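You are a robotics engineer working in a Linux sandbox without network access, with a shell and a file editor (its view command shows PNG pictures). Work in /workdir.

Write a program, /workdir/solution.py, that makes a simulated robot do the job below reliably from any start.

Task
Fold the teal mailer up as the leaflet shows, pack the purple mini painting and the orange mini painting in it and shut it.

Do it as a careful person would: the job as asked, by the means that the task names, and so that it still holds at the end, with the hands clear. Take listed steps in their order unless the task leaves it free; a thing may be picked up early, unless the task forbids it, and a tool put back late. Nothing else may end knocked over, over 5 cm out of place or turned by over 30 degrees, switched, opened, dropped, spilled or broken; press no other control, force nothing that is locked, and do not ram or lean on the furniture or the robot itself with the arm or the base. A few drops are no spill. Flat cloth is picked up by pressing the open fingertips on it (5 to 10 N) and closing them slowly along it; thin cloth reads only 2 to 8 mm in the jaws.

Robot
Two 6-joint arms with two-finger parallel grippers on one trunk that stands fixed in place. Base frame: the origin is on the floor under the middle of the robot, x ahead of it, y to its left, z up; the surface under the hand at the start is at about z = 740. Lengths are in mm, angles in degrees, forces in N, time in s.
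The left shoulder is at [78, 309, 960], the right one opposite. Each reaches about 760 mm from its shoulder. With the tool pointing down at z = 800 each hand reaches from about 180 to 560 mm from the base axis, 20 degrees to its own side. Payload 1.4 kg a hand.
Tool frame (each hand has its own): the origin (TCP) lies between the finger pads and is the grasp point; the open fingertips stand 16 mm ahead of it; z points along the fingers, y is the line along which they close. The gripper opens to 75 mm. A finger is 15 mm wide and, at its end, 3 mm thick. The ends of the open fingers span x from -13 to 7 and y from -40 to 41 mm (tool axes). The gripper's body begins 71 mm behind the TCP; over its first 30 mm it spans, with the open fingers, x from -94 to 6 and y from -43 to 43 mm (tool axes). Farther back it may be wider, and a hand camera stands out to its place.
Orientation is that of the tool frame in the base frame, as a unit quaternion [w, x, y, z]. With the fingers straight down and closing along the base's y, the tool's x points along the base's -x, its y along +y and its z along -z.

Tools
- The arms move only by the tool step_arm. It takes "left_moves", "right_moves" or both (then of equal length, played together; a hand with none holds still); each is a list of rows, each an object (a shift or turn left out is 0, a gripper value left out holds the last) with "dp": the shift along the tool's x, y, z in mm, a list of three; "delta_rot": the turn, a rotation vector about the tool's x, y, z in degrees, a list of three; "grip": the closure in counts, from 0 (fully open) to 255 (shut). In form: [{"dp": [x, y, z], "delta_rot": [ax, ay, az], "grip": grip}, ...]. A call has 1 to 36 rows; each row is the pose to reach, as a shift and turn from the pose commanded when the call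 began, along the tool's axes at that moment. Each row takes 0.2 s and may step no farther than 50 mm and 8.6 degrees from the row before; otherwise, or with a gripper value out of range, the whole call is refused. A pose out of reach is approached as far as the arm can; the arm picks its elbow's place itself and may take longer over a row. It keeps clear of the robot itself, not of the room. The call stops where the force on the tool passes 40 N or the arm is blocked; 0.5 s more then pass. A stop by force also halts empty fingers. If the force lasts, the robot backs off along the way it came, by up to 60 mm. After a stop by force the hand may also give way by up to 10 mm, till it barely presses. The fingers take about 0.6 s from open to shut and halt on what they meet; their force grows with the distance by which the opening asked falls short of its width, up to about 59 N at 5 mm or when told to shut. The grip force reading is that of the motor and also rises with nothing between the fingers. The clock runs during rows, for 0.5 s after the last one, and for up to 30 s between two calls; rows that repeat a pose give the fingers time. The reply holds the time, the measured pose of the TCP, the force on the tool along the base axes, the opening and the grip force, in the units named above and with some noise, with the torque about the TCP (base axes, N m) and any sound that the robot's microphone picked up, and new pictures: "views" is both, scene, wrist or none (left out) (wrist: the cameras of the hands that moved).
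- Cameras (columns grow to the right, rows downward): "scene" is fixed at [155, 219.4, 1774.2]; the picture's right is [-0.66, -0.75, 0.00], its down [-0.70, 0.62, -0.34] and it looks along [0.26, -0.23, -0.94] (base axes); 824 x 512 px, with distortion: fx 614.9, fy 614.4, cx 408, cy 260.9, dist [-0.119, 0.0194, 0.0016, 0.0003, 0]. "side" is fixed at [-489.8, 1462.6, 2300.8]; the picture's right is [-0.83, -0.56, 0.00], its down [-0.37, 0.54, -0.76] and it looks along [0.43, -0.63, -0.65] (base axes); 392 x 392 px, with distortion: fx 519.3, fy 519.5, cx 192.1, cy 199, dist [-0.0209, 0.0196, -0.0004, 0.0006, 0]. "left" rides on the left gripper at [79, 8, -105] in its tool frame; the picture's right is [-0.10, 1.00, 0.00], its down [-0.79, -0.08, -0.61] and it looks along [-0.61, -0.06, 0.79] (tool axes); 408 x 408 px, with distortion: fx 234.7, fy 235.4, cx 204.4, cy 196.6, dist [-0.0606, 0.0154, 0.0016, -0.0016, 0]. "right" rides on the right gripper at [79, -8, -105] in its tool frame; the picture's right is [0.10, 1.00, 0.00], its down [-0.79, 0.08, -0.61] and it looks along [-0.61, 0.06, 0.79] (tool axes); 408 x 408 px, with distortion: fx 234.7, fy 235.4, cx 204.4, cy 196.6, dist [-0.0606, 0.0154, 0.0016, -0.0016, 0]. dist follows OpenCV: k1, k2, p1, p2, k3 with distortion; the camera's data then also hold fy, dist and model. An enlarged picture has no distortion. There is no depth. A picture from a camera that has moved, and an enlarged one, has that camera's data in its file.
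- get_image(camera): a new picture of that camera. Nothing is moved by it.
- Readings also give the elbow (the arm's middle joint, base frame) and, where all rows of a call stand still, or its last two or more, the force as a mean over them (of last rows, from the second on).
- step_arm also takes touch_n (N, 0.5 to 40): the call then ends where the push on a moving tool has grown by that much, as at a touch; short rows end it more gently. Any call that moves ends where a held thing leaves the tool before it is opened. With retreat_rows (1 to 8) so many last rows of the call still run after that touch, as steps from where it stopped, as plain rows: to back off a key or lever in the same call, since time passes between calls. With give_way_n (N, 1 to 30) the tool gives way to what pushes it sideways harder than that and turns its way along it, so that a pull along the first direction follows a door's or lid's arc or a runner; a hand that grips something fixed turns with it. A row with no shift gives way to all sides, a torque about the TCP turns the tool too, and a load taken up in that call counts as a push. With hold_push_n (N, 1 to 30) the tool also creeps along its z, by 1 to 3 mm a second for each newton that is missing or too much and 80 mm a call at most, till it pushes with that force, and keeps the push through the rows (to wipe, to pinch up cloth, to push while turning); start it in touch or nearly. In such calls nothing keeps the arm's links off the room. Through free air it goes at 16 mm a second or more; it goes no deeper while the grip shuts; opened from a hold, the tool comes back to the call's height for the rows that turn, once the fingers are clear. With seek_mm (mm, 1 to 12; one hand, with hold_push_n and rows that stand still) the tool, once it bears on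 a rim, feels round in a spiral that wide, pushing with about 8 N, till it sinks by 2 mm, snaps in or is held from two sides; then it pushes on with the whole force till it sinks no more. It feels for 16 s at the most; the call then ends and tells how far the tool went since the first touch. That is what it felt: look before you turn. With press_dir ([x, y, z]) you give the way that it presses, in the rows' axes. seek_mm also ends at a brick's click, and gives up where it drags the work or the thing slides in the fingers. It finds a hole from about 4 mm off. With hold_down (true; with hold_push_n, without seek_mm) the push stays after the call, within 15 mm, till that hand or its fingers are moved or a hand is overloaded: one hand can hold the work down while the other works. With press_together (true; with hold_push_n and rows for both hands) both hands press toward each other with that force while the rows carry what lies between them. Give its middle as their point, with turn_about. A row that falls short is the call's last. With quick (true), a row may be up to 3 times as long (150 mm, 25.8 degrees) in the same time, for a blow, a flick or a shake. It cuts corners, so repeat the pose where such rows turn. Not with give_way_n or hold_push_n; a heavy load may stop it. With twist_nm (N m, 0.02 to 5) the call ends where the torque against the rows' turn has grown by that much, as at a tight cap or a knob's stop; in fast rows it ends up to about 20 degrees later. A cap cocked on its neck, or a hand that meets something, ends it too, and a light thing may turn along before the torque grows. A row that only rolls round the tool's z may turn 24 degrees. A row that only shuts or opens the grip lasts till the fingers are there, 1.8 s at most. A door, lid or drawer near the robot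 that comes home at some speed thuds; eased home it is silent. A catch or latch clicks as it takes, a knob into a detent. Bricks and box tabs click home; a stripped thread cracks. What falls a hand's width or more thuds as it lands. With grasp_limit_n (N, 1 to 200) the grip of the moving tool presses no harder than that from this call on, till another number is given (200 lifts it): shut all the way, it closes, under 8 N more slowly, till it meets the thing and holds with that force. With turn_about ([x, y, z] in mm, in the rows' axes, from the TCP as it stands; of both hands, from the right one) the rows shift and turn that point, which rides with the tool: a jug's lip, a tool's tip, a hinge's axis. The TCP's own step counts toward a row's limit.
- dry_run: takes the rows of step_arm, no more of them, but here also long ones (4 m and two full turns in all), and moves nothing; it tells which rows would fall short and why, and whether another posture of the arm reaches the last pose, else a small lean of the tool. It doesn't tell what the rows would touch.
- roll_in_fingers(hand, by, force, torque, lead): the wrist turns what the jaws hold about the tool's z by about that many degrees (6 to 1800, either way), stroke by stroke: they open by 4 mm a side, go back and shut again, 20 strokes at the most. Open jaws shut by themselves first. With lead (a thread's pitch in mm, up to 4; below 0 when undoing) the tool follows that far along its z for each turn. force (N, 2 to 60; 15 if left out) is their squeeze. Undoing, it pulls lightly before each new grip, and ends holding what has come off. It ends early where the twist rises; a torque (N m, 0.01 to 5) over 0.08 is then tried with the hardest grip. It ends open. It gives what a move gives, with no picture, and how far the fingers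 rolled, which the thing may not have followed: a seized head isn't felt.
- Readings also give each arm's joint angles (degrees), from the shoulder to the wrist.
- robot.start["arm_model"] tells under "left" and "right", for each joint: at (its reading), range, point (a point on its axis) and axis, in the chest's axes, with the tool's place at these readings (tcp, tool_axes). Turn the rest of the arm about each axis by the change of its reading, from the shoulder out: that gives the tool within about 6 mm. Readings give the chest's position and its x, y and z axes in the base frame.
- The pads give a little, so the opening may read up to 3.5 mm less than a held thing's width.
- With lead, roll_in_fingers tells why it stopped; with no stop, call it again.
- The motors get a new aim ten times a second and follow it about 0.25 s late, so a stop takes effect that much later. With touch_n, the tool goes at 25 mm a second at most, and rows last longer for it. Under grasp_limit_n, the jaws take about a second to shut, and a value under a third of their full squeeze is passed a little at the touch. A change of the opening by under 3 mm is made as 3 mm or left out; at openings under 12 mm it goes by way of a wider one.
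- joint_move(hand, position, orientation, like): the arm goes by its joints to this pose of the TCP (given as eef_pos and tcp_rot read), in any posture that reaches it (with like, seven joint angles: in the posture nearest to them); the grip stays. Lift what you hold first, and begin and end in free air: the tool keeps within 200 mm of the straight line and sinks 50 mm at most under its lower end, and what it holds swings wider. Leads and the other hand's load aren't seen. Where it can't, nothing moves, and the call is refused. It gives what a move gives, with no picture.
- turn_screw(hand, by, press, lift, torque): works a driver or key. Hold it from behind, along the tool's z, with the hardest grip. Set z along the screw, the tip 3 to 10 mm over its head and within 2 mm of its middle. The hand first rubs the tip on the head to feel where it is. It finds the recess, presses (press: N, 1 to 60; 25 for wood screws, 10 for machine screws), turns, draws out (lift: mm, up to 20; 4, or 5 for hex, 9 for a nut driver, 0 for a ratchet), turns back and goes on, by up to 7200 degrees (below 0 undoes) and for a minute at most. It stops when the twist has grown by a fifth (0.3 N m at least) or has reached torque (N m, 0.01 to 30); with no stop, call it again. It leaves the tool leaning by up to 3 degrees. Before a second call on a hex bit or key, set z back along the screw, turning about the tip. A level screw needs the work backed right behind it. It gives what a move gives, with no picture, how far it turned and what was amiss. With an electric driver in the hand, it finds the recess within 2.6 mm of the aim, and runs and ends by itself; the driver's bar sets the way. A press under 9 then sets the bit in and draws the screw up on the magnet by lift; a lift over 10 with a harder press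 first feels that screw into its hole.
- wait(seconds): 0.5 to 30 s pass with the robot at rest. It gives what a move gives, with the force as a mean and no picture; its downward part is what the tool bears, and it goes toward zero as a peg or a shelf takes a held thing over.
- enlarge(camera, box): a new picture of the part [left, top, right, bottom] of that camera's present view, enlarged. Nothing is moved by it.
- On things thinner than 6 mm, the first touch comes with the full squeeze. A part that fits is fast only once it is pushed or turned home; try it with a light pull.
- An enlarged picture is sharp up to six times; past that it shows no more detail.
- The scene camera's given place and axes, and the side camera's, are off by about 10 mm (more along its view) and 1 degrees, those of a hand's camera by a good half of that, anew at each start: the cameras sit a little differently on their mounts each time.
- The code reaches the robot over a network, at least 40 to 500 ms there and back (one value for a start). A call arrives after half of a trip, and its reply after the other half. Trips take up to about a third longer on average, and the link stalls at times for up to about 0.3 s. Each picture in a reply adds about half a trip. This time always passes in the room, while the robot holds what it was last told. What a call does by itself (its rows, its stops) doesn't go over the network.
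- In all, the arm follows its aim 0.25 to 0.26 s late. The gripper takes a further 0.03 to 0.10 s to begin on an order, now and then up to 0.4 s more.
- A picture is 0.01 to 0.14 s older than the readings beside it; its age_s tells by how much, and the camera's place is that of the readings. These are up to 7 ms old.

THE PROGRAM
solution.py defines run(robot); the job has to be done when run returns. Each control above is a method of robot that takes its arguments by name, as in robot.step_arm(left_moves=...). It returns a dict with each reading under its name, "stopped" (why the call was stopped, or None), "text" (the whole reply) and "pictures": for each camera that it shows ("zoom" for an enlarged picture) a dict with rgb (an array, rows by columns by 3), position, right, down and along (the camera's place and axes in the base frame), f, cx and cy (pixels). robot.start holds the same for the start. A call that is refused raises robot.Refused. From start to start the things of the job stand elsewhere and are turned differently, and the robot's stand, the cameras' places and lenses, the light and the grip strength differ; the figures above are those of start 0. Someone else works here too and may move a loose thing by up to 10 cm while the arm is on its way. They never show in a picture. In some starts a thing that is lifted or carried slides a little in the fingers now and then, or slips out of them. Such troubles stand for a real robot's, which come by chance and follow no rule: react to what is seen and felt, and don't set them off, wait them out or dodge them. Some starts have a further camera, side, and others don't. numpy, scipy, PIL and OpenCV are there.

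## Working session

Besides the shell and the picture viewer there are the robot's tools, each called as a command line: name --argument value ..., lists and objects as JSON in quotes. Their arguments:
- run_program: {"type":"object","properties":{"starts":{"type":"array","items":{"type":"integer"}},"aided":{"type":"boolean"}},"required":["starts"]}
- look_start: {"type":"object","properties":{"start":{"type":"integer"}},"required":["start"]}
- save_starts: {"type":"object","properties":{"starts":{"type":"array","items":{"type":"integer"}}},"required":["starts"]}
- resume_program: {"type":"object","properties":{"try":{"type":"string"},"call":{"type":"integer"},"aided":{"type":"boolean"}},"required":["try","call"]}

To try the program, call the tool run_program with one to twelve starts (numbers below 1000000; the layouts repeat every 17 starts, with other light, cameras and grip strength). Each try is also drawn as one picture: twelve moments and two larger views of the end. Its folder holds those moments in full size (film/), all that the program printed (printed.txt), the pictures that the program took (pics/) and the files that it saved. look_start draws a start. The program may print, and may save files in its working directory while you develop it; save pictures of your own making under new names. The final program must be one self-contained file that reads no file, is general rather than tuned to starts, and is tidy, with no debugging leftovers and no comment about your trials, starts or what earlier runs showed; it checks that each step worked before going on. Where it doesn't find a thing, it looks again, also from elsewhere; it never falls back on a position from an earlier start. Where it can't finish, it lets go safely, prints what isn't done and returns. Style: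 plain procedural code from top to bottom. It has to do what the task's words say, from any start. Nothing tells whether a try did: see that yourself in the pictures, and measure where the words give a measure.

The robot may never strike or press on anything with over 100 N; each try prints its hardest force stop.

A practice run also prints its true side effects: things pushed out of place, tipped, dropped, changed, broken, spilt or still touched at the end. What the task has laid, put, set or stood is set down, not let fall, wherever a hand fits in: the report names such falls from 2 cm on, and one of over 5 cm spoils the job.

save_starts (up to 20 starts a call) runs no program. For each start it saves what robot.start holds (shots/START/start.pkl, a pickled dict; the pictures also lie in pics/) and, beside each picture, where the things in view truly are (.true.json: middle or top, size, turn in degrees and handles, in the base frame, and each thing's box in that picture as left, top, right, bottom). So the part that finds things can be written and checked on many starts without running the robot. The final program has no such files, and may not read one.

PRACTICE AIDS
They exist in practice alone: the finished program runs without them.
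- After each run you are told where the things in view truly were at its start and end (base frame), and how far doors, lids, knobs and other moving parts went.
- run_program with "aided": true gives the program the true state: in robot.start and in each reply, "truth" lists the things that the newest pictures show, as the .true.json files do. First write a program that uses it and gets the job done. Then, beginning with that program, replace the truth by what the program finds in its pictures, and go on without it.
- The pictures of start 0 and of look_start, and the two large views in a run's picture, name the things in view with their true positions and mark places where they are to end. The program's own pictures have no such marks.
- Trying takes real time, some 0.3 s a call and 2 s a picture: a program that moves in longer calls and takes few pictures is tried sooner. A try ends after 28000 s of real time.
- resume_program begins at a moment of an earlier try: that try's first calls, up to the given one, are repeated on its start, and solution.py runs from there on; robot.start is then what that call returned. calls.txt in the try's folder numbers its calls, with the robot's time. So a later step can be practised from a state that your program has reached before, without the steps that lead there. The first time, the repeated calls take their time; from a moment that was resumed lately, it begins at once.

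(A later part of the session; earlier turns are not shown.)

run_program --starts '[120,121,122,123,124,125,126,127,128,129]' --aided false

```text
start 120: the program ran to its end; ended at 1479 s after 815 calls; force stops 1, the hardest at 40 N; side effects: none; picture: runs/109_start120/film.png
truly, at the start (base frame, mm): teal mailer middle [335.0, 201.0, 741.0], turned -132.0 degrees; purple mini painting middle [255.0, -224.0, 749.0], turned 115.0 degrees; teal mailer inside top [338.0, 198.0, 743.0], turned -132.0 degrees; orange mini painting middle [385.0, -144.0, 749.0], turned 16.0 degrees; teal mailer back wall middle [400.0, 141.0, 741.0], turned to -0.0 degrees (shut 90.0, open 0.0); teal mailer right back ear middle [325.0, 61.0, 741.0], turned to 0.0 degrees (shut 90.0, open 0.0); teal mailer right outer wall middle [254.0, 112.0, 741.0], turned to -0.0 degrees (shut 90.0, open 0.0); teal mailer front wall middle [270.0, 260.0, 741.0], turned to 0.0 degrees (shut 90.0, open 0.0); teal mailer left back ear middle [473.0, 223.0, 741.0], turned to 0.0 degrees (shut 90.0, open 0.0); teal mailer left outer wall middle [416.0, 289.0, 741.0], turned to -0.0 degrees (shut 90.0, open 0.0); teal mailer lid middle [464.0, 83.0, 741.0], turned to -0.0 degrees (shut 90.0, open 0.0); teal mailer right lid wing middle [396.0, 9.0, 741.0], turned to 0.0 degrees (shut 90.0, open 0.0); teal mailer right wall top middle [230.0, 86.0, 741.0], turned to 0.0 degrees (shut 90.0, open 0.0); teal mailer right front ear middle [197.0, 178.0, 741.0], turned to -0.0 degrees (shut 90.0, open 0.0); teal mailer left wall top middle [439.0, 315.0, 741.0], turned to 0.0 degrees (shut 90.0, open 0.0); teal mailer left front ear middle [345.0, 340.0, 741.0], turned to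 -0.0 degrees (shut 90.0, open 0.0)
truly, at the end (base frame, mm): teal mailer middle [360.0, 27.0, 741.0], turned -89.0 degrees; purple mini painting middle [357.0, 24.0, 752.0], turned -89.0 degrees; orange mini painting middle [355.0, 25.0, 770.0], turned 91.0 degrees; teal mailer right wall top middle [361.0, -58.0, 804.0], turned to 93.1 degrees (shut 90.0, open 0.0); teal mailer right front ear middle [329.0, -59.0, 772.0], turned to 89.5 degrees (shut 90.0, open 0.0); teal mailer right outer wall middle [361.0, -62.0, 773.0], turned to 89.6 degrees (shut 90.0, open 0.0); teal mailer right inner wall middle [361.0, -55.0, 773.0], turned to 86.3 degrees (shut 90.0, open 0.0); teal mailer left wall top middle [358.0, 112.0, 804.0], turned to 92.7 degrees (shut 90.0, open 0.0); teal mailer right lid wing middle [362.0, -48.0, 779.0], turned to 95.7 degrees (shut 90.0, open 0.0); teal mailer right back ear middle [392.0, -58.0, 771.0], turned to 89.5 degrees (shut 90.0, open 0.0); teal mailer left front ear middle [326.0, 111.0, 772.0], turned to 89.5 degrees (shut 90.0, open 0.0); teal mailer left outer wall middle [358.0, 115.0, 773.0], turned to 89.6 degrees (shut 90.0, open 0.0); teal mailer left lid wing middle [359.0, 104.0, 779.0], turned to 89.0 degrees (shut 90.0, open 0.0); teal mailer left inner wall middle [358.0, 108.0, 773.0], turned to 86.6 degrees (shut 90.0, open 0.0); teal mailer left back ear middle [389.0, 113.0, 771.0], turned to 89.5 degrees (shut 90.0, open 0.0); teal mailer lid middle [360.0, 27.0, 802.0], turned to 91.4 degrees (shut 90.0, open 0.0)
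truly, parts that move: teal mailer back wall turns from 90 (shut) to 0 (open) degrees: -0 at the start, -1 to 131.3 on the way, 91.1 at the end; teal mailer right back ear turns from 90 (shut) to 0 (open) degrees: 0 at the start, -4.1 to 150.1 on the way, 89.5 at the end; teal mailer right outer wall turns from 90 (shut) to 0 (open) degrees: -0 at the start, -5.8 to 91.6 on the way, 89.6 at the end; teal mailer front wall turns from 90 (shut) to 0 (open) degrees: 0 at the start, 0 to 138.4 on the way, 89.3 at the end; teal mailer left back ear turns from 90 (shut) to 0 (open) degrees: 0 at the start, -4.5 to 154.3 on the way, 89.5 at the end; teal mailer left outer wall turns from 90 (shut) to 0 (open) degrees: -0 at the start, -0.1 to 90.5 on the way, 89.6 at the end; teal mailer lid turns from 90 (shut) to 0 (open) degrees: -0 at the start, -4.4 to 91.4 on the way, 91.4 at the end; teal mailer right lid wing turns from 90 (shut) to 0 (open) degrees: 0 at the start, -22 to 165.2 on the way, 95.7 at the end
trying again, as a move was cut short: stopped in row 5 (right hand): the force on the tool passed its limit at 40 N (the readings are from after the stop); the commanded pose is now the measured one
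the mailer is folded, packed and shut

start 121: the program ran to its end; ended at 1508 s after 852 calls; force stops 0; side effects: none; picture: runs/109_start121/film.png
truly, at the start (base frame, mm): teal mailer middle [400.0, 217.0, 741.0], turned -26.0 degrees; purple mini painting middle [334.0, -202.0, 749.0], turned -55.0 degrees; teal mailer inside top [402.0, 221.0, 743.0], turned -26.0 degrees; orange mini painting middle [577.0, -33.0, 749.0], turned 76.0 degrees; teal mailer left outer wall middle [292.0, 269.0, 741.0], turned to -0.0 degrees (shut 90.0, open 0.0); teal mailer left front ear middle [264.0, 187.0, 741.0], turned to -0.0 degrees (shut 90.0, open 0.0); teal mailer left wall top middle [261.0, 284.0, 741.0], turned to -0.0 degrees (shut 90.0, open 0.0); teal mailer left inner wall middle [230.0, 299.0, 741.0], turned to -0.0 degrees (shut 90.0, open 0.0); teal mailer front wall middle [362.0, 138.0, 741.0], turned to 0.0 degrees (shut 90.0, open 0.0); teal mailer left back ear middle [339.0, 343.0, 741.0], turned to 0.0 degrees (shut 90.0, open 0.0); teal mailer back wall middle [439.0, 296.0, 741.0], turned to -0.0 degrees (shut 90.0, open 0.0); teal mailer left lid wing middle [386.0, 418.0, 741.0], turned to 0.0 degrees (shut 90.0, open 0.0); teal mailer right front ear middle [462.0, 91.0, 741.0], turned to -0.0 degrees (shut 90.0, open 0.0); teal mailer right outer wall middle [509.0, 165.0, 741.0], turned to -0.0 degrees (shut 90.0, open 0.0); teal mailer lid middle [476.0, 374.0, 741.0], turned to -0.0 degrees (shut 90.0, open 0.0); teal mailer right back ear middle [537.0, 247.0, 741.0], turned to 0.0 degrees (shut 90.0, open 0.0)
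truly, at the end (base frame, mm): teal mailer middle [361.0, 29.0, 741.0], turned -89.0 degrees; purple mini painting middle [359.0, 25.0, 752.0], turned 90.0 degrees; teal mailer inside top [365.0, 29.0, 743.0], turned -89.0 degrees; orange mini painting middle [360.0, 27.0, 770.0], turned 90.0 degrees; teal mailer right wall top middle [362.0, -56.0, 805.0], turned to 80.6 degrees (shut 90.0, open 0.0); teal mailer right front ear middle [330.0, -56.0, 772.0], turned to 89.5 degrees (shut 90.0, open 0.0); teal mailer right outer wall middle [362.0, -59.0, 773.0], turned to 89.6 degrees (shut 90.0, open 0.0); teal mailer right inner wall middle [362.0, -52.0, 775.0], turned to 98.7 degrees (shut 90.0, open 0.0); teal mailer left wall top middle [360.0, 114.0, 804.0], turned to 91.5 degrees (shut 90.0, open 0.0); teal mailer right lid wing middle [363.0, -46.0, 779.0], turned to 94.8 degrees (shut 90.0, open 0.0); teal mailer right back ear middle [393.0, -56.0, 771.0], turned to 89.5 degrees (shut 90.0, open 0.0); teal mailer left front ear middle [328.0, 114.0, 772.0], turned to 89.5 degrees (shut 90.0, open 0.0); teal mailer left outer wall middle [360.0, 118.0, 773.0], turned to 89.6 degrees (shut 90.0, open 0.0); teal mailer left lid wing middle [361.0, 106.0, 779.0], turned to 89.3 degrees (shut 90.0, open 0.0); teal mailer left inner wall middle [360.0, 110.0, 773.0], turned to 87.9 degrees (shut 90.0, open 0.0); teal mailer left back ear middle [391.0, 115.0, 771.0], turned to 89.5 degrees (shut 90.0, open 0.0)
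truly, parts that move: teal mailer left outer wall turns from 90 (shut) to 0 (open) degrees: -0 at the start, -0.1 to 90.5 on the way, 89.6 at the end; teal mailer left front ear turns from 90 (shut) to 0 (open) degrees: -0 at the start, -4 to 162.2 on the way, 89.5 at the end; teal mailer left wall top turns from 90 (shut) to 0 (open) degrees: -0 at the start, -0 to 99 on the way, 91.5 at the end; teal mailer left inner wall turns from 90 (shut) to 0 (open) degrees: -0 at the start, -0 to 107 on the way, 87.9 at the end; teal mailer front wall turns from 90 (shut) to 0 (open) degrees: 0 at the start, -0.1 to 136.7 on the way, 89.2 at the end; teal mailer left back ear turns from 90 (shut) to 0 (open) degrees: 0 at the start, -5.8 to 155 on the way, 89.5 at the end; teal mailer back wall turns from 90 (shut) to 0 (open) degrees: -0 at the start, -0.3 to 124.5 on the way, 91.1 at the end; teal mailer left lid wing turns from 90 (shut) to 0 (open) degrees: 0 at the start, 0 to 154.3 on the way, 89.3 at the end
the mailer is folded, packed and shut

start 122: the program ran to its end; ended at 1784 s after 814 calls; force stops 0; side effects: none; picture: runs/109_start122/film.png
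truly, at the start (base frame, mm): teal mailer middle [306.0, 155.0, 741.0], turned -166.0 degrees; purple mini painting middle [208.0, -163.0, 749.0], turned -17.0 degrees; teal mailer inside top [307.0, 152.0, 743.0], turned -166.0 degrees; orange mini painting middle [463.0, -170.0, 749.0], turned 66.0 degrees; teal mailer tuck flap middle [370.0, -94.0, 741.0], turned to -0.0 degrees (shut 90.0, open 0.0); teal mailer lid middle [349.0, -14.0, 741.0], turned to -0.0 degrees (shut 90.0, open 0.0); teal mailer right lid wing middle [252.0, -39.0, 741.0], turned to 0.0 degrees (shut 90.0, open 0.0); teal mailer front wall middle [284.0, 240.0, 741.0], turned to 0.0 degrees (shut 90.0, open 0.0); teal mailer back wall middle [328.0, 70.0, 741.0], turned to -0.0 degrees (shut 90.0, open 0.0); teal mailer left lid wing middle [447.0, 11.0, 741.0], turned to 0.0 degrees (shut 90.0, open 0.0); teal mailer right back ear middle [221.0, 44.0, 741.0], turned to 0.0 degrees (shut 90.0, open 0.0); teal mailer right outer wall middle [190.0, 126.0, 741.0], turned to -0.0 degrees (shut 90.0, open 0.0); teal mailer left outer wall middle [422.0, 185.0, 741.0], turned to -0.0 degrees (shut 90.0, open 0.0); teal mailer right front ear middle [178.0, 212.0, 741.0], turned to -0.0 degrees (shut 90.0, open 0.0); teal mailer left front ear middle [391.0, 267.0, 741.0], turned to -0.0 degrees (shut 90.0, open 0.0); teal mailer left back ear middle [434.0, 99.0, 741.0], turned to 0.0 degrees (shut 90.0, open 0.0)
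truly, at the end (base frame, mm): teal mailer middle [374.0, 16.0, 741.0], turned -92.0 degrees; purple mini painting middle [372.0, 12.0, 752.0], turned 89.0 degrees; teal mailer inside top [378.0, 16.0, 743.0], turned -92.0 degrees; orange mini painting middle [368.0, 9.0, 770.0], turned 88.0 degrees; teal mailer right wall top middle [372.0, -69.0, 805.0], turned to 89.6 degrees (shut 90.0, open 0.0); teal mailer right front ear middle [340.0, -68.0, 772.0], turned to 89.5 degrees (shut 90.0, open 0.0); teal mailer left wall top middle [377.0, 101.0, 805.0], turned to 88.0 degrees (shut 90.0, open 0.0); teal mailer right outer wall middle [372.0, -72.0, 773.0], turned to 89.6 degrees (shut 90.0, open 0.0); teal mailer right inner wall middle [372.0, -65.0, 774.0], turned to 89.7 degrees (shut 90.0, open 0.0); teal mailer right lid wing middle [373.0, -59.0, 779.0], turned to 95.3 degrees (shut 90.0, open 0.0); teal mailer right back ear middle [403.0, -70.0, 771.0], turned to 89.5 degrees (shut 90.0, open 0.0); teal mailer left front ear middle [345.0, 102.0, 772.0], turned to 89.5 degrees (shut 90.0, open 0.0); teal mailer left outer wall middle [377.0, 105.0, 773.0], turned to 89.6 degrees (shut 90.0, open 0.0); teal mailer left inner wall middle [377.0, 98.0, 774.0], turned to 91.4 degrees (shut 90.0, open 0.0); teal mailer left lid wing middle [378.0, 92.0, 779.0], turned to 92.2 degrees (shut 90.0, open 0.0); teal mailer left back ear middle [408.0, 100.0, 771.0], turned to 89.5 degrees (shut 90.0, open 0.0)
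truly, parts that move: teal mailer tuck flap turns from 90 (shut) to 0 (open) degrees: -0 at the start, -0.2 to 118.2 on the way, 88.1 at the end; teal mailer lid turns from 90 (shut) to 0 (open) degrees: -0 at the start, -3.5 to 91.4 on the way, 91.4 at the end; teal mailer right lid wing turns from 90 (shut) to 0 (open) degrees: 0 at the start, -17.1 to 163.1 on the way, 95.3 at the end; teal mailer front wall turns from 90 (shut) to 0 (open) degrees: 0 at the start, 0 to 138.9 on the way, 89.4 at the end; teal mailer back wall turns from 90 (shut) to 0 (open) degrees: -0 at the start, -0.3 to 126.2 on the way, 91 at the end; teal mailer left lid wing turns from 90 (shut) to 0 (open) degrees: 0 at the start, 0 to 158.2 on the way, 92.2 at the end; teal mailer right back ear turns from 90 (shut) to 0 (open) degrees: 0 at the start, -5.5 to 146.3 on the way, 89.5 at the end; teal mailer right outer wall turns from 90 (shut) to 0 (open) degrees: -0 at the start, -9.8 to 91.3 on the way, 89.6 at the end
the mailer is folded, packed and shut

start 123: the program ran to its end; ended at 1451 s after 804 calls; force stops 0; side effects: none; picture: runs/109_start123/film.png
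truly, at the start (base frame, mm): teal mailer middle [316.0, 67.0, 741.0], turned -66.0 degrees; purple mini painting middle [339.0, -314.0, 749.0], turned -49.0 degrees; teal mailer inside top [320.0, 69.0, 743.0], turned -66.0 degrees; orange mini painting middle [482.0, -229.0, 749.0], turned 84.0 degrees; teal mailer front wall middle [236.0, 32.0, 741.0], turned to 0.0 degrees (shut 90.0, open 0.0); teal mailer right front ear middle [281.0, -68.0, 741.0], turned to -0.0 degrees (shut 90.0, open 0.0); teal mailer left front ear middle [192.0, 133.0, 741.0], turned to -0.0 degrees (shut 90.0, open 0.0); teal mailer right outer wall middle [364.0, -43.0, 741.0], turned to -0.0 degrees (shut 90.0, open 0.0); teal mailer left outer wall middle [268.0, 177.0, 741.0], turned to -0.0 degrees (shut 90.0, open 0.0); teal mailer back wall middle [397.0, 103.0, 741.0], turned to -0.0 degrees (shut 90.0, open 0.0); teal mailer right wall top middle [378.0, -75.0, 741.0], turned to 0.0 degrees (shut 90.0, open 0.0); teal mailer left wall top middle [254.0, 209.0, 741.0], turned to 0.0 degrees (shut 90.0, open 0.0); teal mailer right back ear middle [439.0, 1.0, 741.0], turned to 0.0 degrees (shut 90.0, open 0.0); teal mailer right inner wall middle [392.0, -106.0, 741.0], turned to 0.0 degrees (shut 90.0, open 0.0); teal mailer left back ear middle [351.0, 203.0, 741.0], turned to 0.0 degrees (shut 90.0, open 0.0); teal mailer left inner wall middle [240.0, 241.0, 741.0], turned to 0.0 degrees (shut 90.0, open 0.0)
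truly, at the end (base frame, mm): teal mailer middle [368.0, 26.0, 741.0], turned -89.0 degrees; purple mini painting middle [366.0, 22.0, 752.0], turned 91.0 degrees; teal mailer inside top [372.0, 26.0, 743.0], turned -89.0 degrees; orange mini painting middle [364.0, 24.0, 770.0], turned 91.0 degrees; teal mailer right wall top middle [370.0, -60.0, 805.0], turned to 83.7 degrees (shut 90.0, open 0.0); teal mailer right front ear middle [338.0, -60.0, 772.0], turned to 89.5 degrees (shut 90.0, open 0.0); teal mailer right outer wall middle [370.0, -63.0, 773.0], turned to 89.6 degrees (shut 90.0, open 0.0); teal mailer right inner wall middle [370.0, -56.0, 774.0], turned to 95.7 degrees (shut 90.0, open 0.0); teal mailer left wall top middle [367.0, 111.0, 804.0], turned to 93.4 degrees (shut 90.0, open 0.0); teal mailer right lid wing middle [371.0, -47.0, 779.0], turned to 99.6 degrees (shut 90.0, open 0.0); teal mailer right back ear middle [401.0, -59.0, 771.0], turned to 89.5 degrees (shut 90.0, open 0.0); teal mailer left front ear middle [335.0, 110.0, 772.0], turned to 89.5 degrees (shut 90.0, open 0.0); teal mailer left outer wall middle [367.0, 114.0, 773.0], turned to 89.6 degrees (shut 90.0, open 0.0); teal mailer left inner wall middle [367.0, 107.0, 773.0], turned to 85.9 degrees (shut 90.0, open 0.0); teal mailer left lid wing middle [368.0, 102.0, 779.0], turned to 92.0 degrees (shut 90.0, open 0.0); teal mailer left back ear middle [398.0, 111.0, 771.0], turned to 89.5 degrees (shut 90.0, open 0.0)
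truly, parts that move: teal mailer front wall turns from 90 (shut) to 0 (open) degrees: 0 at the start, 0 to 139 on the way, 89.4 at the end; teal mailer right front ear turns from 90 (shut) to 0 (open) degrees: -0 at the start, -8.5 to 158.7 on the way, 89.5 at the end; teal mailer left front ear turns from 90 (shut) to 0 (open) degrees: -0 at the start, -8.5 to 162.7 on the way, 89.5 at the end; teal mailer right outer wall turns from 90 (shut) to 0 (open) degrees: -0 at the start, -7.2 to 91.8 on the way, 89.6 at the end; teal mailer left outer wall turns from 90 (shut) to 0 (open) degrees: -0 at the start, -0.1 to 90.5 on the way, 89.6 at the end; teal mailer back wall turns from 90 (shut) to 0 (open) degrees: -0 at the start, -0.8 to 124.9 on the way, 91 at the end; teal mailer right wall top turns from 90 (shut) to 0 (open) degrees: 0 at the start, 0 to 92.8 on the way, 83.7 at the end; teal mailer left wall top turns from 90 (shut) to 0 (open) degrees: 0 at the start, 0 to 99.4 on the way, 93.4 at the end
the mailer is folded, packed and shut

start 124: the program ran to its end; ended at 161 s after 112 calls; force stops 0; side effects: none; picture: runs/109_start124/film.png
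truly, at the start (base frame, mm): teal mailer middle [280.0, 42.0, 741.0], turned -84.0 degrees; purple mini painting middle [244.0, -334.0, 749.0], turned 78.0 degrees; teal mailer inside top [284.0, 42.0, 743.0], turned -84.0 degrees; orange mini painting middle [521.0, -201.0, 749.0], turned 18.0 degrees; teal mailer back wall middle [368.0, 51.0, 741.0], turned to -0.0 degrees (shut 90.0, open 0.0); teal mailer left back ear middle [355.0, 160.0, 741.0], turned to 0.0 degrees (shut 90.0, open 0.0); teal mailer left outer wall middle [267.0, 161.0, 741.0], turned to -0.0 degrees (shut 90.0, open 0.0); teal mailer right inner wall middle [301.0, -146.0, 741.0], turned to 0.0 degrees (shut 90.0, open 0.0); teal mailer left wall top middle [264.0, 196.0, 741.0], turned to 0.0 degrees (shut 90.0, open 0.0); teal mailer lid middle [454.0, 60.0, 741.0], turned to -0.0 degrees (shut 90.0, open 0.0); teal mailer left lid wing middle [443.0, 160.0, 741.0], turned to 0.0 degrees (shut 90.0, open 0.0); teal mailer right wall top middle [297.0, -112.0, 741.0], turned to 0.0 degrees (shut 90.0, open 0.0); teal mailer front wall middle [193.0, 32.0, 741.0], turned to 0.0 degrees (shut 90.0, open 0.0); teal mailer right back ear middle [378.0, -58.0, 741.0], turned to 0.0 degrees (shut 90.0, open 0.0); teal mailer left inner wall middle [260.0, 230.0, 741.0], turned to 0.0 degrees (shut 90.0, open 0.0); teal mailer left front ear middle [182.0, 142.0, 741.0], turned to -0.0 degrees (shut 90.0, open 0.0)
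truly, at the end (base frame, mm): teal mailer middle [280.0, 42.0, 741.0], turned -84.0 degrees; purple mini painting middle [244.0, -334.0, 749.0], turned 78.0 degrees; teal mailer inside top [284.0, 42.0, 743.0], turned -84.0 degrees; orange mini painting middle [521.0, -201.0, 749.0], turned 18.0 degrees; teal mailer left inner wall middle [260.0, 230.0, 741.0], turned to 0.0 degrees (shut 90.0, open 0.0); teal mailer right inner wall middle [301.0, -146.0, 741.0], turned to 0.0 degrees (shut 90.0, open 0.0); teal mailer left wall top middle [264.0, 196.0, 741.0], turned to 0.0 degrees (shut 90.0, open 0.0); teal mailer right wall top middle [297.0, -112.0, 741.0], turned to 0.0 degrees (shut 90.0, open 0.0); teal mailer left outer wall middle [267.0, 161.0, 741.0], turned to -0.0 degrees (shut 90.0, open 0.0); teal mailer left back ear middle [355.0, 160.0, 741.0], turned to 0.0 degrees (shut 90.0, open 0.0); teal mailer right outer wall middle [293.0, -78.0, 741.0], turned to -0.0 degrees (shut 90.0, open 0.0); teal mailer right front ear middle [206.0, -77.0, 741.0], turned to -0.0 degrees (shut 90.0, open 0.0); teal mailer left front ear middle [182.0, 142.0, 741.0], turned to -0.0 degrees (shut 90.0, open 0.0); teal mailer left lid wing middle [443.0, 160.0, 741.0], turned to 0.0 degrees (shut 90.0, open 0.0); teal mailer right back ear middle [378.0, -58.0, 741.0], turned to 0.0 degrees (shut 90.0, open 0.0); teal mailer back wall middle [368.0, 51.0, 741.0], turned to -0.0 degrees (shut 90.0, open 0.0)
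truly, parts that move: teal mailer back wall turns from 90 (shut) to 0 (open) degrees: -0 at the start, -0 to -0 on the way, -0 at the end; teal mailer left back ear turns from 90 (shut) to 0 (open) degrees: 0 at the start, 0 to 0 on the way, 0 at the end; teal mailer left outer wall turns from 90 (shut) to 0 (open) degrees: -0 at the start, -0 to -0 on the way, -0 at the end; teal mailer right inner wall turns from 90 (shut) to 0 (open) degrees: 0 at the start, 0 to 0 on the way, 0 at the end; teal mailer left wall top turns from 90 (shut) to 0 (open) degrees: 0 at the start, 0 to 0 on the way, 0 at the end; teal mailer lid turns from 90 (shut) to 0 (open) degrees: -0 at the start, -0 to -0 on the way, -0 at the end; teal mailer left lid wing turns from 90 (shut) to 0 (open) degrees: 0 at the start, 0 to 0 on the way, 0 at the end; teal mailer right wall top turns from 90 (shut) to 0 (open) degrees: 0 at the start, 0 to 0 on the way, 0 at the end
trying again, as a move was cut short: out of reach
trying again, as a move was cut short: out of reach
trying again, as a move was cut short: out of reach
stopped, as a move was cut short: out of reach
not done: laying the purple painting aside; laying the orange painting aside; laying the blank out; lifting the back wall; folding the front wall up; folding the back wall up; folding the right ears in; folding the left ears in; locking the right side; locking the left side; packing the purple painting; packing the orange painting; folding the right wing and the flap in; folding the left wing in; shutting the lid; taking the hands away

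start 125: the program ran to its end; ended at 1563 s after 830 calls; force stops 0; side effects: none; picture: runs/109_start125/film.png
truly, at the start (base frame, mm): teal mailer middle [454.0, 139.0, 741.0], turned 49.0 degrees; purple mini painting middle [551.0, -137.0, 749.0], turned 64.0 degrees; teal mailer inside top [451.0, 141.0, 743.0], turned 49.0 degrees; orange mini painting middle [407.0, -123.0, 749.0], turned 76.0 degrees; teal mailer right lid wing middle [388.0, 329.0, 741.0], turned to 0.0 degrees (shut 90.0, open 0.0); teal mailer left inner wall middle [330.0, -4.0, 741.0], turned to 0.0 degrees (shut 90.0, open 0.0); teal mailer tuck flap middle [260.0, 308.0, 741.0], turned to -0.0 degrees (shut 90.0, open 0.0); teal mailer left wall top middle [352.0, 22.0, 741.0], turned to 0.0 degrees (shut 90.0, open 0.0); teal mailer left outer wall middle [375.0, 48.0, 741.0], turned to -0.0 degrees (shut 90.0, open 0.0); teal mailer lid middle [323.0, 253.0, 741.0], turned to -0.0 degrees (shut 90.0, open 0.0); teal mailer left front ear middle [447.0, -1.0, 741.0], turned to -0.0 degrees (shut 90.0, open 0.0); teal mailer left back ear middle [317.0, 113.0, 741.0], turned to 0.0 degrees (shut 90.0, open 0.0); teal mailer right back ear middle [461.0, 279.0, 741.0], turned to 0.0 degrees (shut 90.0, open 0.0); teal mailer left lid wing middle [256.0, 178.0, 741.0], turned to 0.0 degrees (shut 90.0, open 0.0); teal mailer back wall middle [388.0, 197.0, 741.0], turned to -0.0 degrees (shut 90.0, open 0.0); teal mailer right inner wall middle [578.0, 281.0, 741.0], turned to 0.0 degrees (shut 90.0, open 0.0)
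truly, at the end (base frame, mm): teal mailer middle [376.0, 25.0, 741.0], turned -89.0 degrees; purple mini painting middle [377.0, 23.0, 752.0], turned -89.0 degrees; teal mailer inside top [380.0, 25.0, 743.0], turned -89.0 degrees; orange mini painting middle [375.0, 23.0, 770.0], turned 92.0 degrees; teal mailer right wall top middle [378.0, -61.0, 805.0], turned to 89.0 degrees (shut 90.0, open 0.0); teal mailer right front ear middle [346.0, -61.0, 772.0], turned to 89.5 degrees (shut 90.0, open 0.0); teal mailer right outer wall middle [378.0, -64.0, 773.0], turned to 89.6 degrees (shut 90.0, open 0.0); teal mailer right inner wall middle [378.0, -57.0, 774.0], turned to 90.4 degrees (shut 90.0, open 0.0); teal mailer left wall top middle [374.0, 110.0, 804.0], turned to 90.8 degrees (shut 90.0, open 0.0); teal mailer right lid wing middle [379.0, -49.0, 779.0], turned to 97.2 degrees (shut 90.0, open 0.0); teal mailer left front ear middle [342.0, 109.0, 772.0], turned to 89.5 degrees (shut 90.0, open 0.0); teal mailer left outer wall middle [374.0, 113.0, 773.0], turned to 89.6 degrees (shut 90.0, open 0.0); teal mailer left lid wing middle [375.0, 101.0, 779.0], turned to 90.3 degrees (shut 90.0, open 0.0); teal mailer left inner wall middle [374.0, 106.0, 773.0], turned to 88.5 degrees (shut 90.0, open 0.0); teal mailer left back ear middle [405.0, 110.0, 771.0], turned to 89.5 degrees (shut 90.0, open 0.0); teal mailer lid middle [376.0, 25.0, 802.0], turned to 91.3 degrees (shut 90.0, open 0.0)
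truly, parts that move: teal mailer right lid wing turns from 90 (shut) to 0 (open) degrees: 0 at the start, -25.6 to 167.3 on the way, 97.2 at the end; teal mailer left inner wall turns from 90 (shut) to 0 (open) degrees: 0 at the start, 0 to 105.2 on the way, 88.5 at the end; teal mailer tuck flap turns from 90 (shut) to 0 (open) degrees: -0 at the start, -0.2 to 115.7 on the way, 88.3 at the end; teal mailer left wall top turns from 90 (shut) to 0 (open) degrees: 0 at the start, 0 to 98.3 on the way, 90.8 at the end; teal mailer left outer wall turns from 90 (shut) to 0 (open) degrees: -0 at the start, -0.1 to 90.5 on the way, 89.6 at the end; teal mailer lid turns from 90 (shut) to 0 (open) degrees: -0 at the start, -4.8 to 91.3 on the way, 91.3 at the end; teal mailer left front ear turns from 90 (shut) to 0 (open) degrees: -0 at the start, -10.3 to 164.9 on the way, 89.5 at the end; teal mailer left back ear turns from 90 (shut) to 0 (open) degrees: 0 at the start, -5.5 to 161 on the way, 89.5 at the end
the mailer is folded, packed and shut

start 126: the program ran to its end; ended at 1513 s after 776 calls; force stops 0; side effects: none; picture: runs/109_start126/film.png
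truly, at the start (base frame, mm): teal mailer middle [323.0, 199.0, 741.0], turned -108.0 degrees; purple mini painting middle [353.0, -182.0, 749.0], turned -9.0 degrees; teal mailer inside top [327.0, 198.0, 743.0], turned -108.0 degrees; orange mini painting middle [553.0, -90.0, 749.0], turned 62.0 degrees; teal mailer back wall middle [407.0, 172.0, 741.0], turned to -0.0 degrees (shut 90.0, open 0.0); teal mailer front wall middle [239.0, 225.0, 741.0], turned to 0.0 degrees (shut 90.0, open 0.0); teal mailer left outer wall middle [359.0, 313.0, 741.0], turned to -0.0 degrees (shut 90.0, open 0.0); teal mailer right inner wall middle [265.0, 19.0, 741.0], turned to 0.0 degrees (shut 90.0, open 0.0); teal mailer left back ear middle [439.0, 277.0, 741.0], turned to 0.0 degrees (shut 90.0, open 0.0); teal mailer left front ear middle [274.0, 330.0, 741.0], turned to -0.0 degrees (shut 90.0, open 0.0); teal mailer right outer wall middle [286.0, 84.0, 741.0], turned to -0.0 degrees (shut 90.0, open 0.0); teal mailer left wall top middle [370.0, 346.0, 741.0], turned to 0.0 degrees (shut 90.0, open 0.0); teal mailer right wall top middle [276.0, 51.0, 741.0], turned to 0.0 degrees (shut 90.0, open 0.0); teal mailer right back ear middle [372.0, 68.0, 741.0], turned to 0.0 degrees (shut 90.0, open 0.0); teal mailer right front ear middle [207.0, 120.0, 741.0], turned to -0.0 degrees (shut 90.0, open 0.0); teal mailer lid middle [489.0, 146.0, 741.0], turned to -0.0 degrees (shut 90.0, open 0.0)
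truly, at the end (base frame, mm): teal mailer middle [363.0, 20.0, 741.0], turned -91.0 degrees; purple mini painting middle [359.0, 17.0, 752.0], turned 89.0 degrees; orange mini painting middle [362.0, 19.0, 770.0], turned 89.0 degrees; teal mailer right wall top middle [362.0, -65.0, 805.0], turned to 85.4 degrees (shut 90.0, open 0.0); teal mailer right front ear middle [330.0, -65.0, 772.0], turned to 89.5 degrees (shut 90.0, open 0.0); teal mailer right outer wall middle [362.0, -68.0, 773.0], turned to 89.6 degrees (shut 90.0, open 0.0); teal mailer right inner wall middle [362.0, -61.0, 774.0], turned to 93.9 degrees (shut 90.0, open 0.0); teal mailer right lid wing middle [363.0, -53.0, 779.0], turned to 98.6 degrees (shut 90.0, open 0.0); teal mailer left wall top middle [364.0, 105.0, 804.0], turned to 92.8 degrees (shut 90.0, open 0.0); teal mailer right back ear middle [393.0, -65.0, 771.0], turned to 89.5 degrees (shut 90.0, open 0.0); teal mailer left front ear middle [332.0, 106.0, 772.0], turned to 89.5 degrees (shut 90.0, open 0.0); teal mailer left outer wall middle [364.0, 109.0, 773.0], turned to 89.6 degrees (shut 90.0, open 0.0); teal mailer left lid wing middle [365.0, 97.0, 779.0], turned to 89.0 degrees (shut 90.0, open 0.0); teal mailer left inner wall middle [364.0, 101.0, 773.0], turned to 86.6 degrees (shut 90.0, open 0.0); teal mailer left back ear middle [395.0, 105.0, 771.0], turned to 89.5 degrees (shut 90.0, open 0.0); teal mailer lid middle [363.0, 20.0, 802.0], turned to 91.3 degrees (shut 90.0, open 0.0)
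truly, parts that move: teal mailer back wall turns from 90 (shut) to 0 (open) degrees: -0 at the start, -0.5 to 124.2 on the way, 91.1 at the end; teal mailer front wall turns from 90 (shut) to 0 (open) degrees: 0 at the start, 0 to 138.5 on the way, 89.3 at the end; teal mailer left outer wall turns from 90 (shut) to 0 (open) degrees: -0 at the start, -0.1 to 90.5 on the way, 89.6 at the end; teal mailer right inner wall turns from 90 (shut) to 0 (open) degrees: 0 at the start, 0 to 110 on the way, 93.9 at the end; teal mailer left back ear turns from 90 (shut) to 0 (open) degrees: 0 at the start, -4.2 to 156.8 on the way, 89.5 at the end; teal mailer left front ear turns from 90 (shut) to 0 (open) degrees: -0 at the start, -7.4 to 165.1 on the way, 89.5 at the end; teal mailer right outer wall turns from 90 (shut) to 0 (open) degrees: -0 at the start, -7.1 to 91.8 on the way, 89.6 at the end; teal mailer left wall top turns from 90 (shut) to 0 (open) degrees: 0 at the start, 0 to 98.9 on the way, 92.8 at the end
the mailer is folded, packed and shut

start 127: the program ran to its end; ended at 1479 s after 752 calls; force stops 1, the hardest at 40 N; side effects: none; picture: runs/109_start127/film.png
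truly, at the start (base frame, mm): teal mailer middle [337.0, 148.0, 741.0], turned -81.0 degrees; purple mini painting middle [231.0, -116.0, 749.0], turned 81.0 degrees; teal mailer inside top [341.0, 149.0, 743.0], turned -81.0 degrees; orange mini painting middle [424.0, -203.0, 749.0], turned 102.0 degrees; teal mailer right inner wall middle [366.0, -39.0, 741.0], turned to 0.0 degrees (shut 90.0, open 0.0); teal mailer right wall top middle [361.0, -5.0, 741.0], turned to 0.0 degrees (shut 90.0, open 0.0); teal mailer right front ear middle [268.0, 26.0, 741.0], turned to -0.0 degrees (shut 90.0, open 0.0); teal mailer right outer wall middle [355.0, 29.0, 741.0], turned to -0.0 degrees (shut 90.0, open 0.0); teal mailer front wall middle [250.0, 134.0, 741.0], turned to 0.0 degrees (shut 90.0, open 0.0); teal mailer left front ear middle [234.0, 243.0, 741.0], turned to -0.0 degrees (shut 90.0, open 0.0); teal mailer left outer wall middle [318.0, 266.0, 741.0], turned to -0.0 degrees (shut 90.0, open 0.0); teal mailer back wall middle [424.0, 162.0, 741.0], turned to -0.0 degrees (shut 90.0, open 0.0); teal mailer right back ear middle [439.0, 53.0, 741.0], turned to 0.0 degrees (shut 90.0, open 0.0); teal mailer left wall top middle [312.0, 301.0, 741.0], turned to 0.0 degrees (shut 90.0, open 0.0); teal mailer left back ear middle [405.0, 270.0, 741.0], turned to 0.0 degrees (shut 90.0, open 0.0); teal mailer left inner wall middle [307.0, 335.0, 741.0], turned to 0.0 degrees (shut 90.0, open 0.0)
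truly, at the end (base frame, mm): teal mailer middle [367.0, 20.0, 741.0], turned -90.0 degrees; purple mini painting middle [364.0, 18.0, 752.0], turned 90.0 degrees; teal mailer inside top [371.0, 20.0, 743.0], turned -90.0 degrees; orange mini painting middle [363.0, 19.0, 770.0], turned 89.0 degrees; teal mailer right wall top middle [366.0, -65.0, 804.0], turned to 93.5 degrees (shut 90.0, open 0.0); teal mailer right front ear middle [334.0, -65.0, 772.0], turned to 89.5 degrees (shut 90.0, open 0.0); teal mailer right outer wall middle [366.0, -69.0, 773.0], turned to 89.6 degrees (shut 90.0, open 0.0); teal mailer left wall top middle [367.0, 105.0, 805.0], turned to 88.7 degrees (shut 90.0, open 0.0); teal mailer right inner wall middle [366.0, -62.0, 773.0], turned to 85.9 degrees (shut 90.0, open 0.0); teal mailer right lid wing middle [367.0, -55.0, 779.0], turned to 94.8 degrees (shut 90.0, open 0.0); teal mailer right back ear middle [397.0, -66.0, 771.0], turned to 89.5 degrees (shut 90.0, open 0.0); teal mailer left front ear middle [335.0, 105.0, 772.0], turned to 89.5 degrees (shut 90.0, open 0.0); teal mailer left outer wall middle [367.0, 108.0, 773.0], turned to 89.6 degrees (shut 90.0, open 0.0); teal mailer left inner wall middle [367.0, 101.0, 774.0], turned to 90.6 degrees (shut 90.0, open 0.0); teal mailer left lid wing middle [368.0, 97.0, 779.0], turned to 90.5 degrees (shut 90.0, open 0.0); teal mailer left back ear middle [398.0, 105.0, 771.0], turned to 89.5 degrees (shut 90.0, open 0.0)
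truly, parts that move: teal mailer right inner wall turns from 90 (shut) to 0 (open) degrees: 0 at the start, 0 to 107.3 on the way, 85.9 at the end; teal mailer right wall top turns from 90 (shut) to 0 (open) degrees: 0 at the start, 0 to 94.7 on the way, 93.5 at the end; teal mailer right front ear turns from 90 (shut) to 0 (open) degrees: -0 at the start, -7.5 to 159.6 on the way, 89.5 at the end; teal mailer right outer wall turns from 90 (shut) to 0 (open) degrees: -0 at the start, -5.8 to 91.6 on the way, 89.6 at the end; teal mailer front wall turns from 90 (shut) to 0 (open) degrees: 0 at the start, 0 to 138.6 on the way, 89.3 at the end; teal mailer left front ear turns from 90 (shut) to 0 (open) degrees: -0 at the start, -7.5 to 167 on the way, 89.5 at the end; teal mailer left outer wall turns from 90 (shut) to 0 (open) degrees: -0 at the start, -0.1 to 90.6 on the way, 89.6 at the end; teal mailer back wall turns from 90 (shut) to 0 (open) degrees: -0 at the start, -0.3 to 124.2 on the way, 91 at the end
trying again, as a move was cut short: stopped in row 2 (left hand): the force on the tool passed its limit at 40 N (the readings are from after the stop); the commanded pose is now the measured one
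the mailer is folded, packed and shut

start 128: the program ran to its end; ended at 1559 s after 797 calls; force stops 0; side effects: none; picture: runs/109_start128/film.png
truly, at the start (base frame, mm): teal mailer middle [358.0, 193.0, 741.0], turned -69.0 degrees; purple mini painting middle [413.0, -178.0, 749.0], turned -68.0 degrees; teal mailer inside top [362.0, 195.0, 743.0], turned -69.0 degrees; orange mini painting middle [555.0, -47.0, 749.0], turned -26.0 degrees; teal mailer right front ear middle [316.0, 60.0, 741.0], turned to -0.0 degrees (shut 90.0, open 0.0); teal mailer left outer wall middle [316.0, 306.0, 741.0], turned to -0.0 degrees (shut 90.0, open 0.0); teal mailer right inner wall middle [425.0, 16.0, 741.0], turned to 0.0 degrees (shut 90.0, open 0.0); teal mailer left front ear middle [238.0, 265.0, 741.0], turned to -0.0 degrees (shut 90.0, open 0.0); teal mailer right wall top middle [413.0, 48.0, 741.0], turned to 0.0 degrees (shut 90.0, open 0.0); teal mailer front wall middle [276.0, 162.0, 741.0], turned to 0.0 degrees (shut 90.0, open 0.0); teal mailer left wall top middle [303.0, 338.0, 741.0], turned to 0.0 degrees (shut 90.0, open 0.0); teal mailer right outer wall middle [401.0, 81.0, 741.0], turned to -0.0 degrees (shut 90.0, open 0.0); teal mailer left back ear middle [400.0, 327.0, 741.0], turned to 0.0 degrees (shut 90.0, open 0.0); teal mailer back wall middle [441.0, 224.0, 741.0], turned to -0.0 degrees (shut 90.0, open 0.0); teal mailer left inner wall middle [291.0, 370.0, 741.0], turned to 0.0 degrees (shut 90.0, open 0.0); teal mailer right back ear middle [478.0, 121.0, 741.0], turned to 0.0 degrees (shut 90.0, open 0.0)
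truly, at the end (base frame, mm): teal mailer middle [361.0, 20.0, 741.0], turned -91.0 degrees; purple mini painting middle [361.0, 20.0, 752.0], turned 92.0 degrees; orange mini painting middle [358.0, 21.0, 770.0], turned 91.0 degrees; teal mailer right wall top middle [359.0, -65.0, 804.0], turned to 92.8 degrees (shut 90.0, open 0.0); teal mailer right front ear middle [327.0, -65.0, 772.0], turned to 89.5 degrees (shut 90.0, open 0.0); teal mailer right outer wall middle [359.0, -68.0, 773.0], turned to 89.6 degrees (shut 90.0, open 0.0); teal mailer right inner wall middle [359.0, -61.0, 773.0], turned to 86.6 degrees (shut 90.0, open 0.0); teal mailer right lid wing middle [360.0, -55.0, 779.0], turned to 95.8 degrees (shut 90.0, open 0.0); teal mailer left wall top middle [362.0, 105.0, 805.0], turned to 89.5 degrees (shut 90.0, open 0.0); teal mailer right back ear middle [390.0, -66.0, 771.0], turned to 89.5 degrees (shut 90.0, open 0.0); teal mailer left front ear middle [330.0, 106.0, 772.0], turned to 89.5 degrees (shut 90.0, open 0.0); teal mailer left outer wall middle [362.0, 109.0, 773.0], turned to 89.6 degrees (shut 90.0, open 0.0); teal mailer left lid wing middle [363.0, 97.0, 779.0], turned to 89.4 degrees (shut 90.0, open 0.0); teal mailer left inner wall middle [362.0, 101.0, 774.0], turned to 89.9 degrees (shut 90.0, open 0.0); teal mailer left back ear middle [393.0, 105.0, 771.0], turned to 89.5 degrees (shut 90.0, open 0.0); teal mailer lid middle [361.0, 20.0, 802.0], turned to 91.4 degrees (shut 90.0, open 0.0)
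truly, parts that move: teal mailer right front ear turns from 90 (shut) to 0 (open) degrees: -0 at the start, -5.8 to 154.3 on the way, 89.5 at the end; teal mailer left outer wall turns from 90 (shut) to 0 (open) degrees: -0 at the start, -0.1 to 90.5 on the way, 89.6 at the end; teal mailer right inner wall turns from 90 (shut) to 0 (open) degrees: 0 at the start, 0 to 107.4 on the way, 86.6 at the end; teal mailer left front ear turns from 90 (shut) to 0 (open) degrees: -0 at the start, -5.8 to 163.4 on the way, 89.5 at the end; teal mailer right wall top turns from 90 (shut) to 0 (open) degrees: 0 at the start, 0 to 94 on the way, 92.8 at the end; teal mailer front wall turns from 90 (shut) to 0 (open) degrees: 0 at the start, 0 to 137.7 on the way, 89.3 at the end; teal mailer left wall top turns from 90 (shut) to 0 (open) degrees: 0 at the start, 0 to 99.3 on the way, 89.5 at the end; teal mailer right outer wall turns from 90 (shut) to 0 (open) degrees: -0 at the start, -6.8 to 91.7 on the way, 89.6 at the end
the mailer is folded, packed and shut

start 129: the program ran to its end; ended at 1556 s after 798 calls; force stops 0; side effects: none; picture: runs/109_start129/film.png
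truly, at the start (base frame, mm): teal mailer middle [380.0, -3.0, 741.0], turned -65.0 degrees; purple mini painting middle [250.0, -315.0, 749.0], turned -98.0 degrees; teal mailer inside top [384.0, -1.0, 743.0], turned -65.0 degrees; orange mini painting middle [203.0, -148.0, 749.0], turned -61.0 degrees; teal mailer left front ear middle [255.0, 59.0, 741.0], turned to -0.0 degrees (shut 90.0, open 0.0); teal mailer front wall middle [301.0, -40.0, 741.0], turned to 0.0 degrees (shut 90.0, open 0.0); teal mailer left outer wall middle [329.0, 106.0, 741.0], turned to -0.0 degrees (shut 90.0, open 0.0); teal mailer left wall top middle [314.0, 137.0, 741.0], turned to 0.0 degrees (shut 90.0, open 0.0); teal mailer left inner wall middle [299.0, 168.0, 741.0], turned to 0.0 degrees (shut 90.0, open 0.0); teal mailer right front ear middle [349.0, -139.0, 741.0], turned to -0.0 degrees (shut 90.0, open 0.0); teal mailer left back ear middle [411.0, 134.0, 741.0], turned to 0.0 degrees (shut 90.0, open 0.0); teal mailer back wall middle [460.0, 35.0, 741.0], turned to -0.0 degrees (shut 90.0, open 0.0); teal mailer right inner wall middle [461.0, -174.0, 741.0], turned to 0.0 degrees (shut 90.0, open 0.0); teal mailer right outer wall middle [431.0, -111.0, 741.0], turned to -0.0 degrees (shut 90.0, open 0.0); teal mailer right wall top middle [446.0, -143.0, 741.0], turned to 0.0 degrees (shut 90.0, open 0.0); teal mailer right back ear middle [505.0, -65.0, 741.0], turned to 0.0 degrees (shut 90.0, open 0.0)
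truly, at the end (base frame, mm): teal mailer middle [366.0, 16.0, 741.0], turned -93.0 degrees; purple mini painting middle [373.0, 14.0, 752.0], turned -93.0 degrees; teal mailer inside top [370.0, 16.0, 743.0], turned -93.0 degrees; orange mini painting middle [370.0, 12.0, 770.0], turned 87.0 degrees; teal mailer right wall top middle [362.0, -69.0, 804.0], turned to 92.7 degrees (shut 90.0, open 0.0); teal mailer right front ear middle [330.0, -67.0, 772.0], turned to 89.5 degrees (shut 90.0, open 0.0); teal mailer left wall top middle [371.0, 101.0, 805.0], turned to 89.9 degrees (shut 90.0, open 0.0); teal mailer right outer wall middle [361.0, -72.0, 773.0], turned to 89.6 degrees (shut 90.0, open 0.0); teal mailer right inner wall middle [362.0, -65.0, 773.0], turned to 86.6 degrees (shut 90.0, open 0.0); teal mailer right lid wing middle [363.0, -57.0, 779.0], turned to 98.9 degrees (shut 90.0, open 0.0); teal mailer right back ear middle [392.0, -70.0, 771.0], turned to 89.5 degrees (shut 90.0, open 0.0); teal mailer left front ear middle [339.0, 103.0, 772.0], turned to 89.5 degrees (shut 90.0, open 0.0); teal mailer left outer wall middle [371.0, 105.0, 773.0], turned to 89.6 degrees (shut 90.0, open 0.0); teal mailer left inner wall middle [371.0, 98.0, 774.0], turned to 89.5 degrees (shut 90.0, open 0.0); teal mailer left lid wing middle [372.0, 93.0, 779.0], turned to 90.6 degrees (shut 90.0, open 0.0); teal mailer left back ear middle [402.0, 100.0, 771.0], turned to 89.5 degrees (shut 90.0, open 0.0)
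truly, parts that move: teal mailer left front ear turns from 90 (shut) to 0 (open) degrees: -0 at the start, -7.8 to 161.1 on the way, 89.5 at the end; teal mailer front wall turns from 90 (shut) to 0 (open) degrees: 0 at the start, 0 to 138.7 on the way, 89.3 at the end; teal mailer left outer wall turns from 90 (shut) to 0 (open) degrees: -0 at the start, -0.1 to 90.5 on the way, 89.6 at the end; teal mailer left wall top turns from 90 (shut) to 0 (open) degrees: 0 at the start, 0 to 98.2 on the way, 89.9 at the end; teal mailer left inner wall turns from 90 (shut) to 0 (open) degrees: 0 at the start, 0 to 107.9 on the way, 89.5 at the end; teal mailer right front ear turns from 90 (shut) to 0 (open) degrees: -0 at the start, -7.8 to 161.5 on the way, 89.5 at the end; teal mailer left back ear turns from 90 (shut) to 0 (open) degrees: 0 at the start, -6.7 to 162.8 on the way, 89.5 at the end; teal mailer back wall turns from 90 (shut) to 0 (open) degrees: -0 at the start, -0.8 to 125 on the way, 91.1 at the end
the mailer is folded, packed and shut
```

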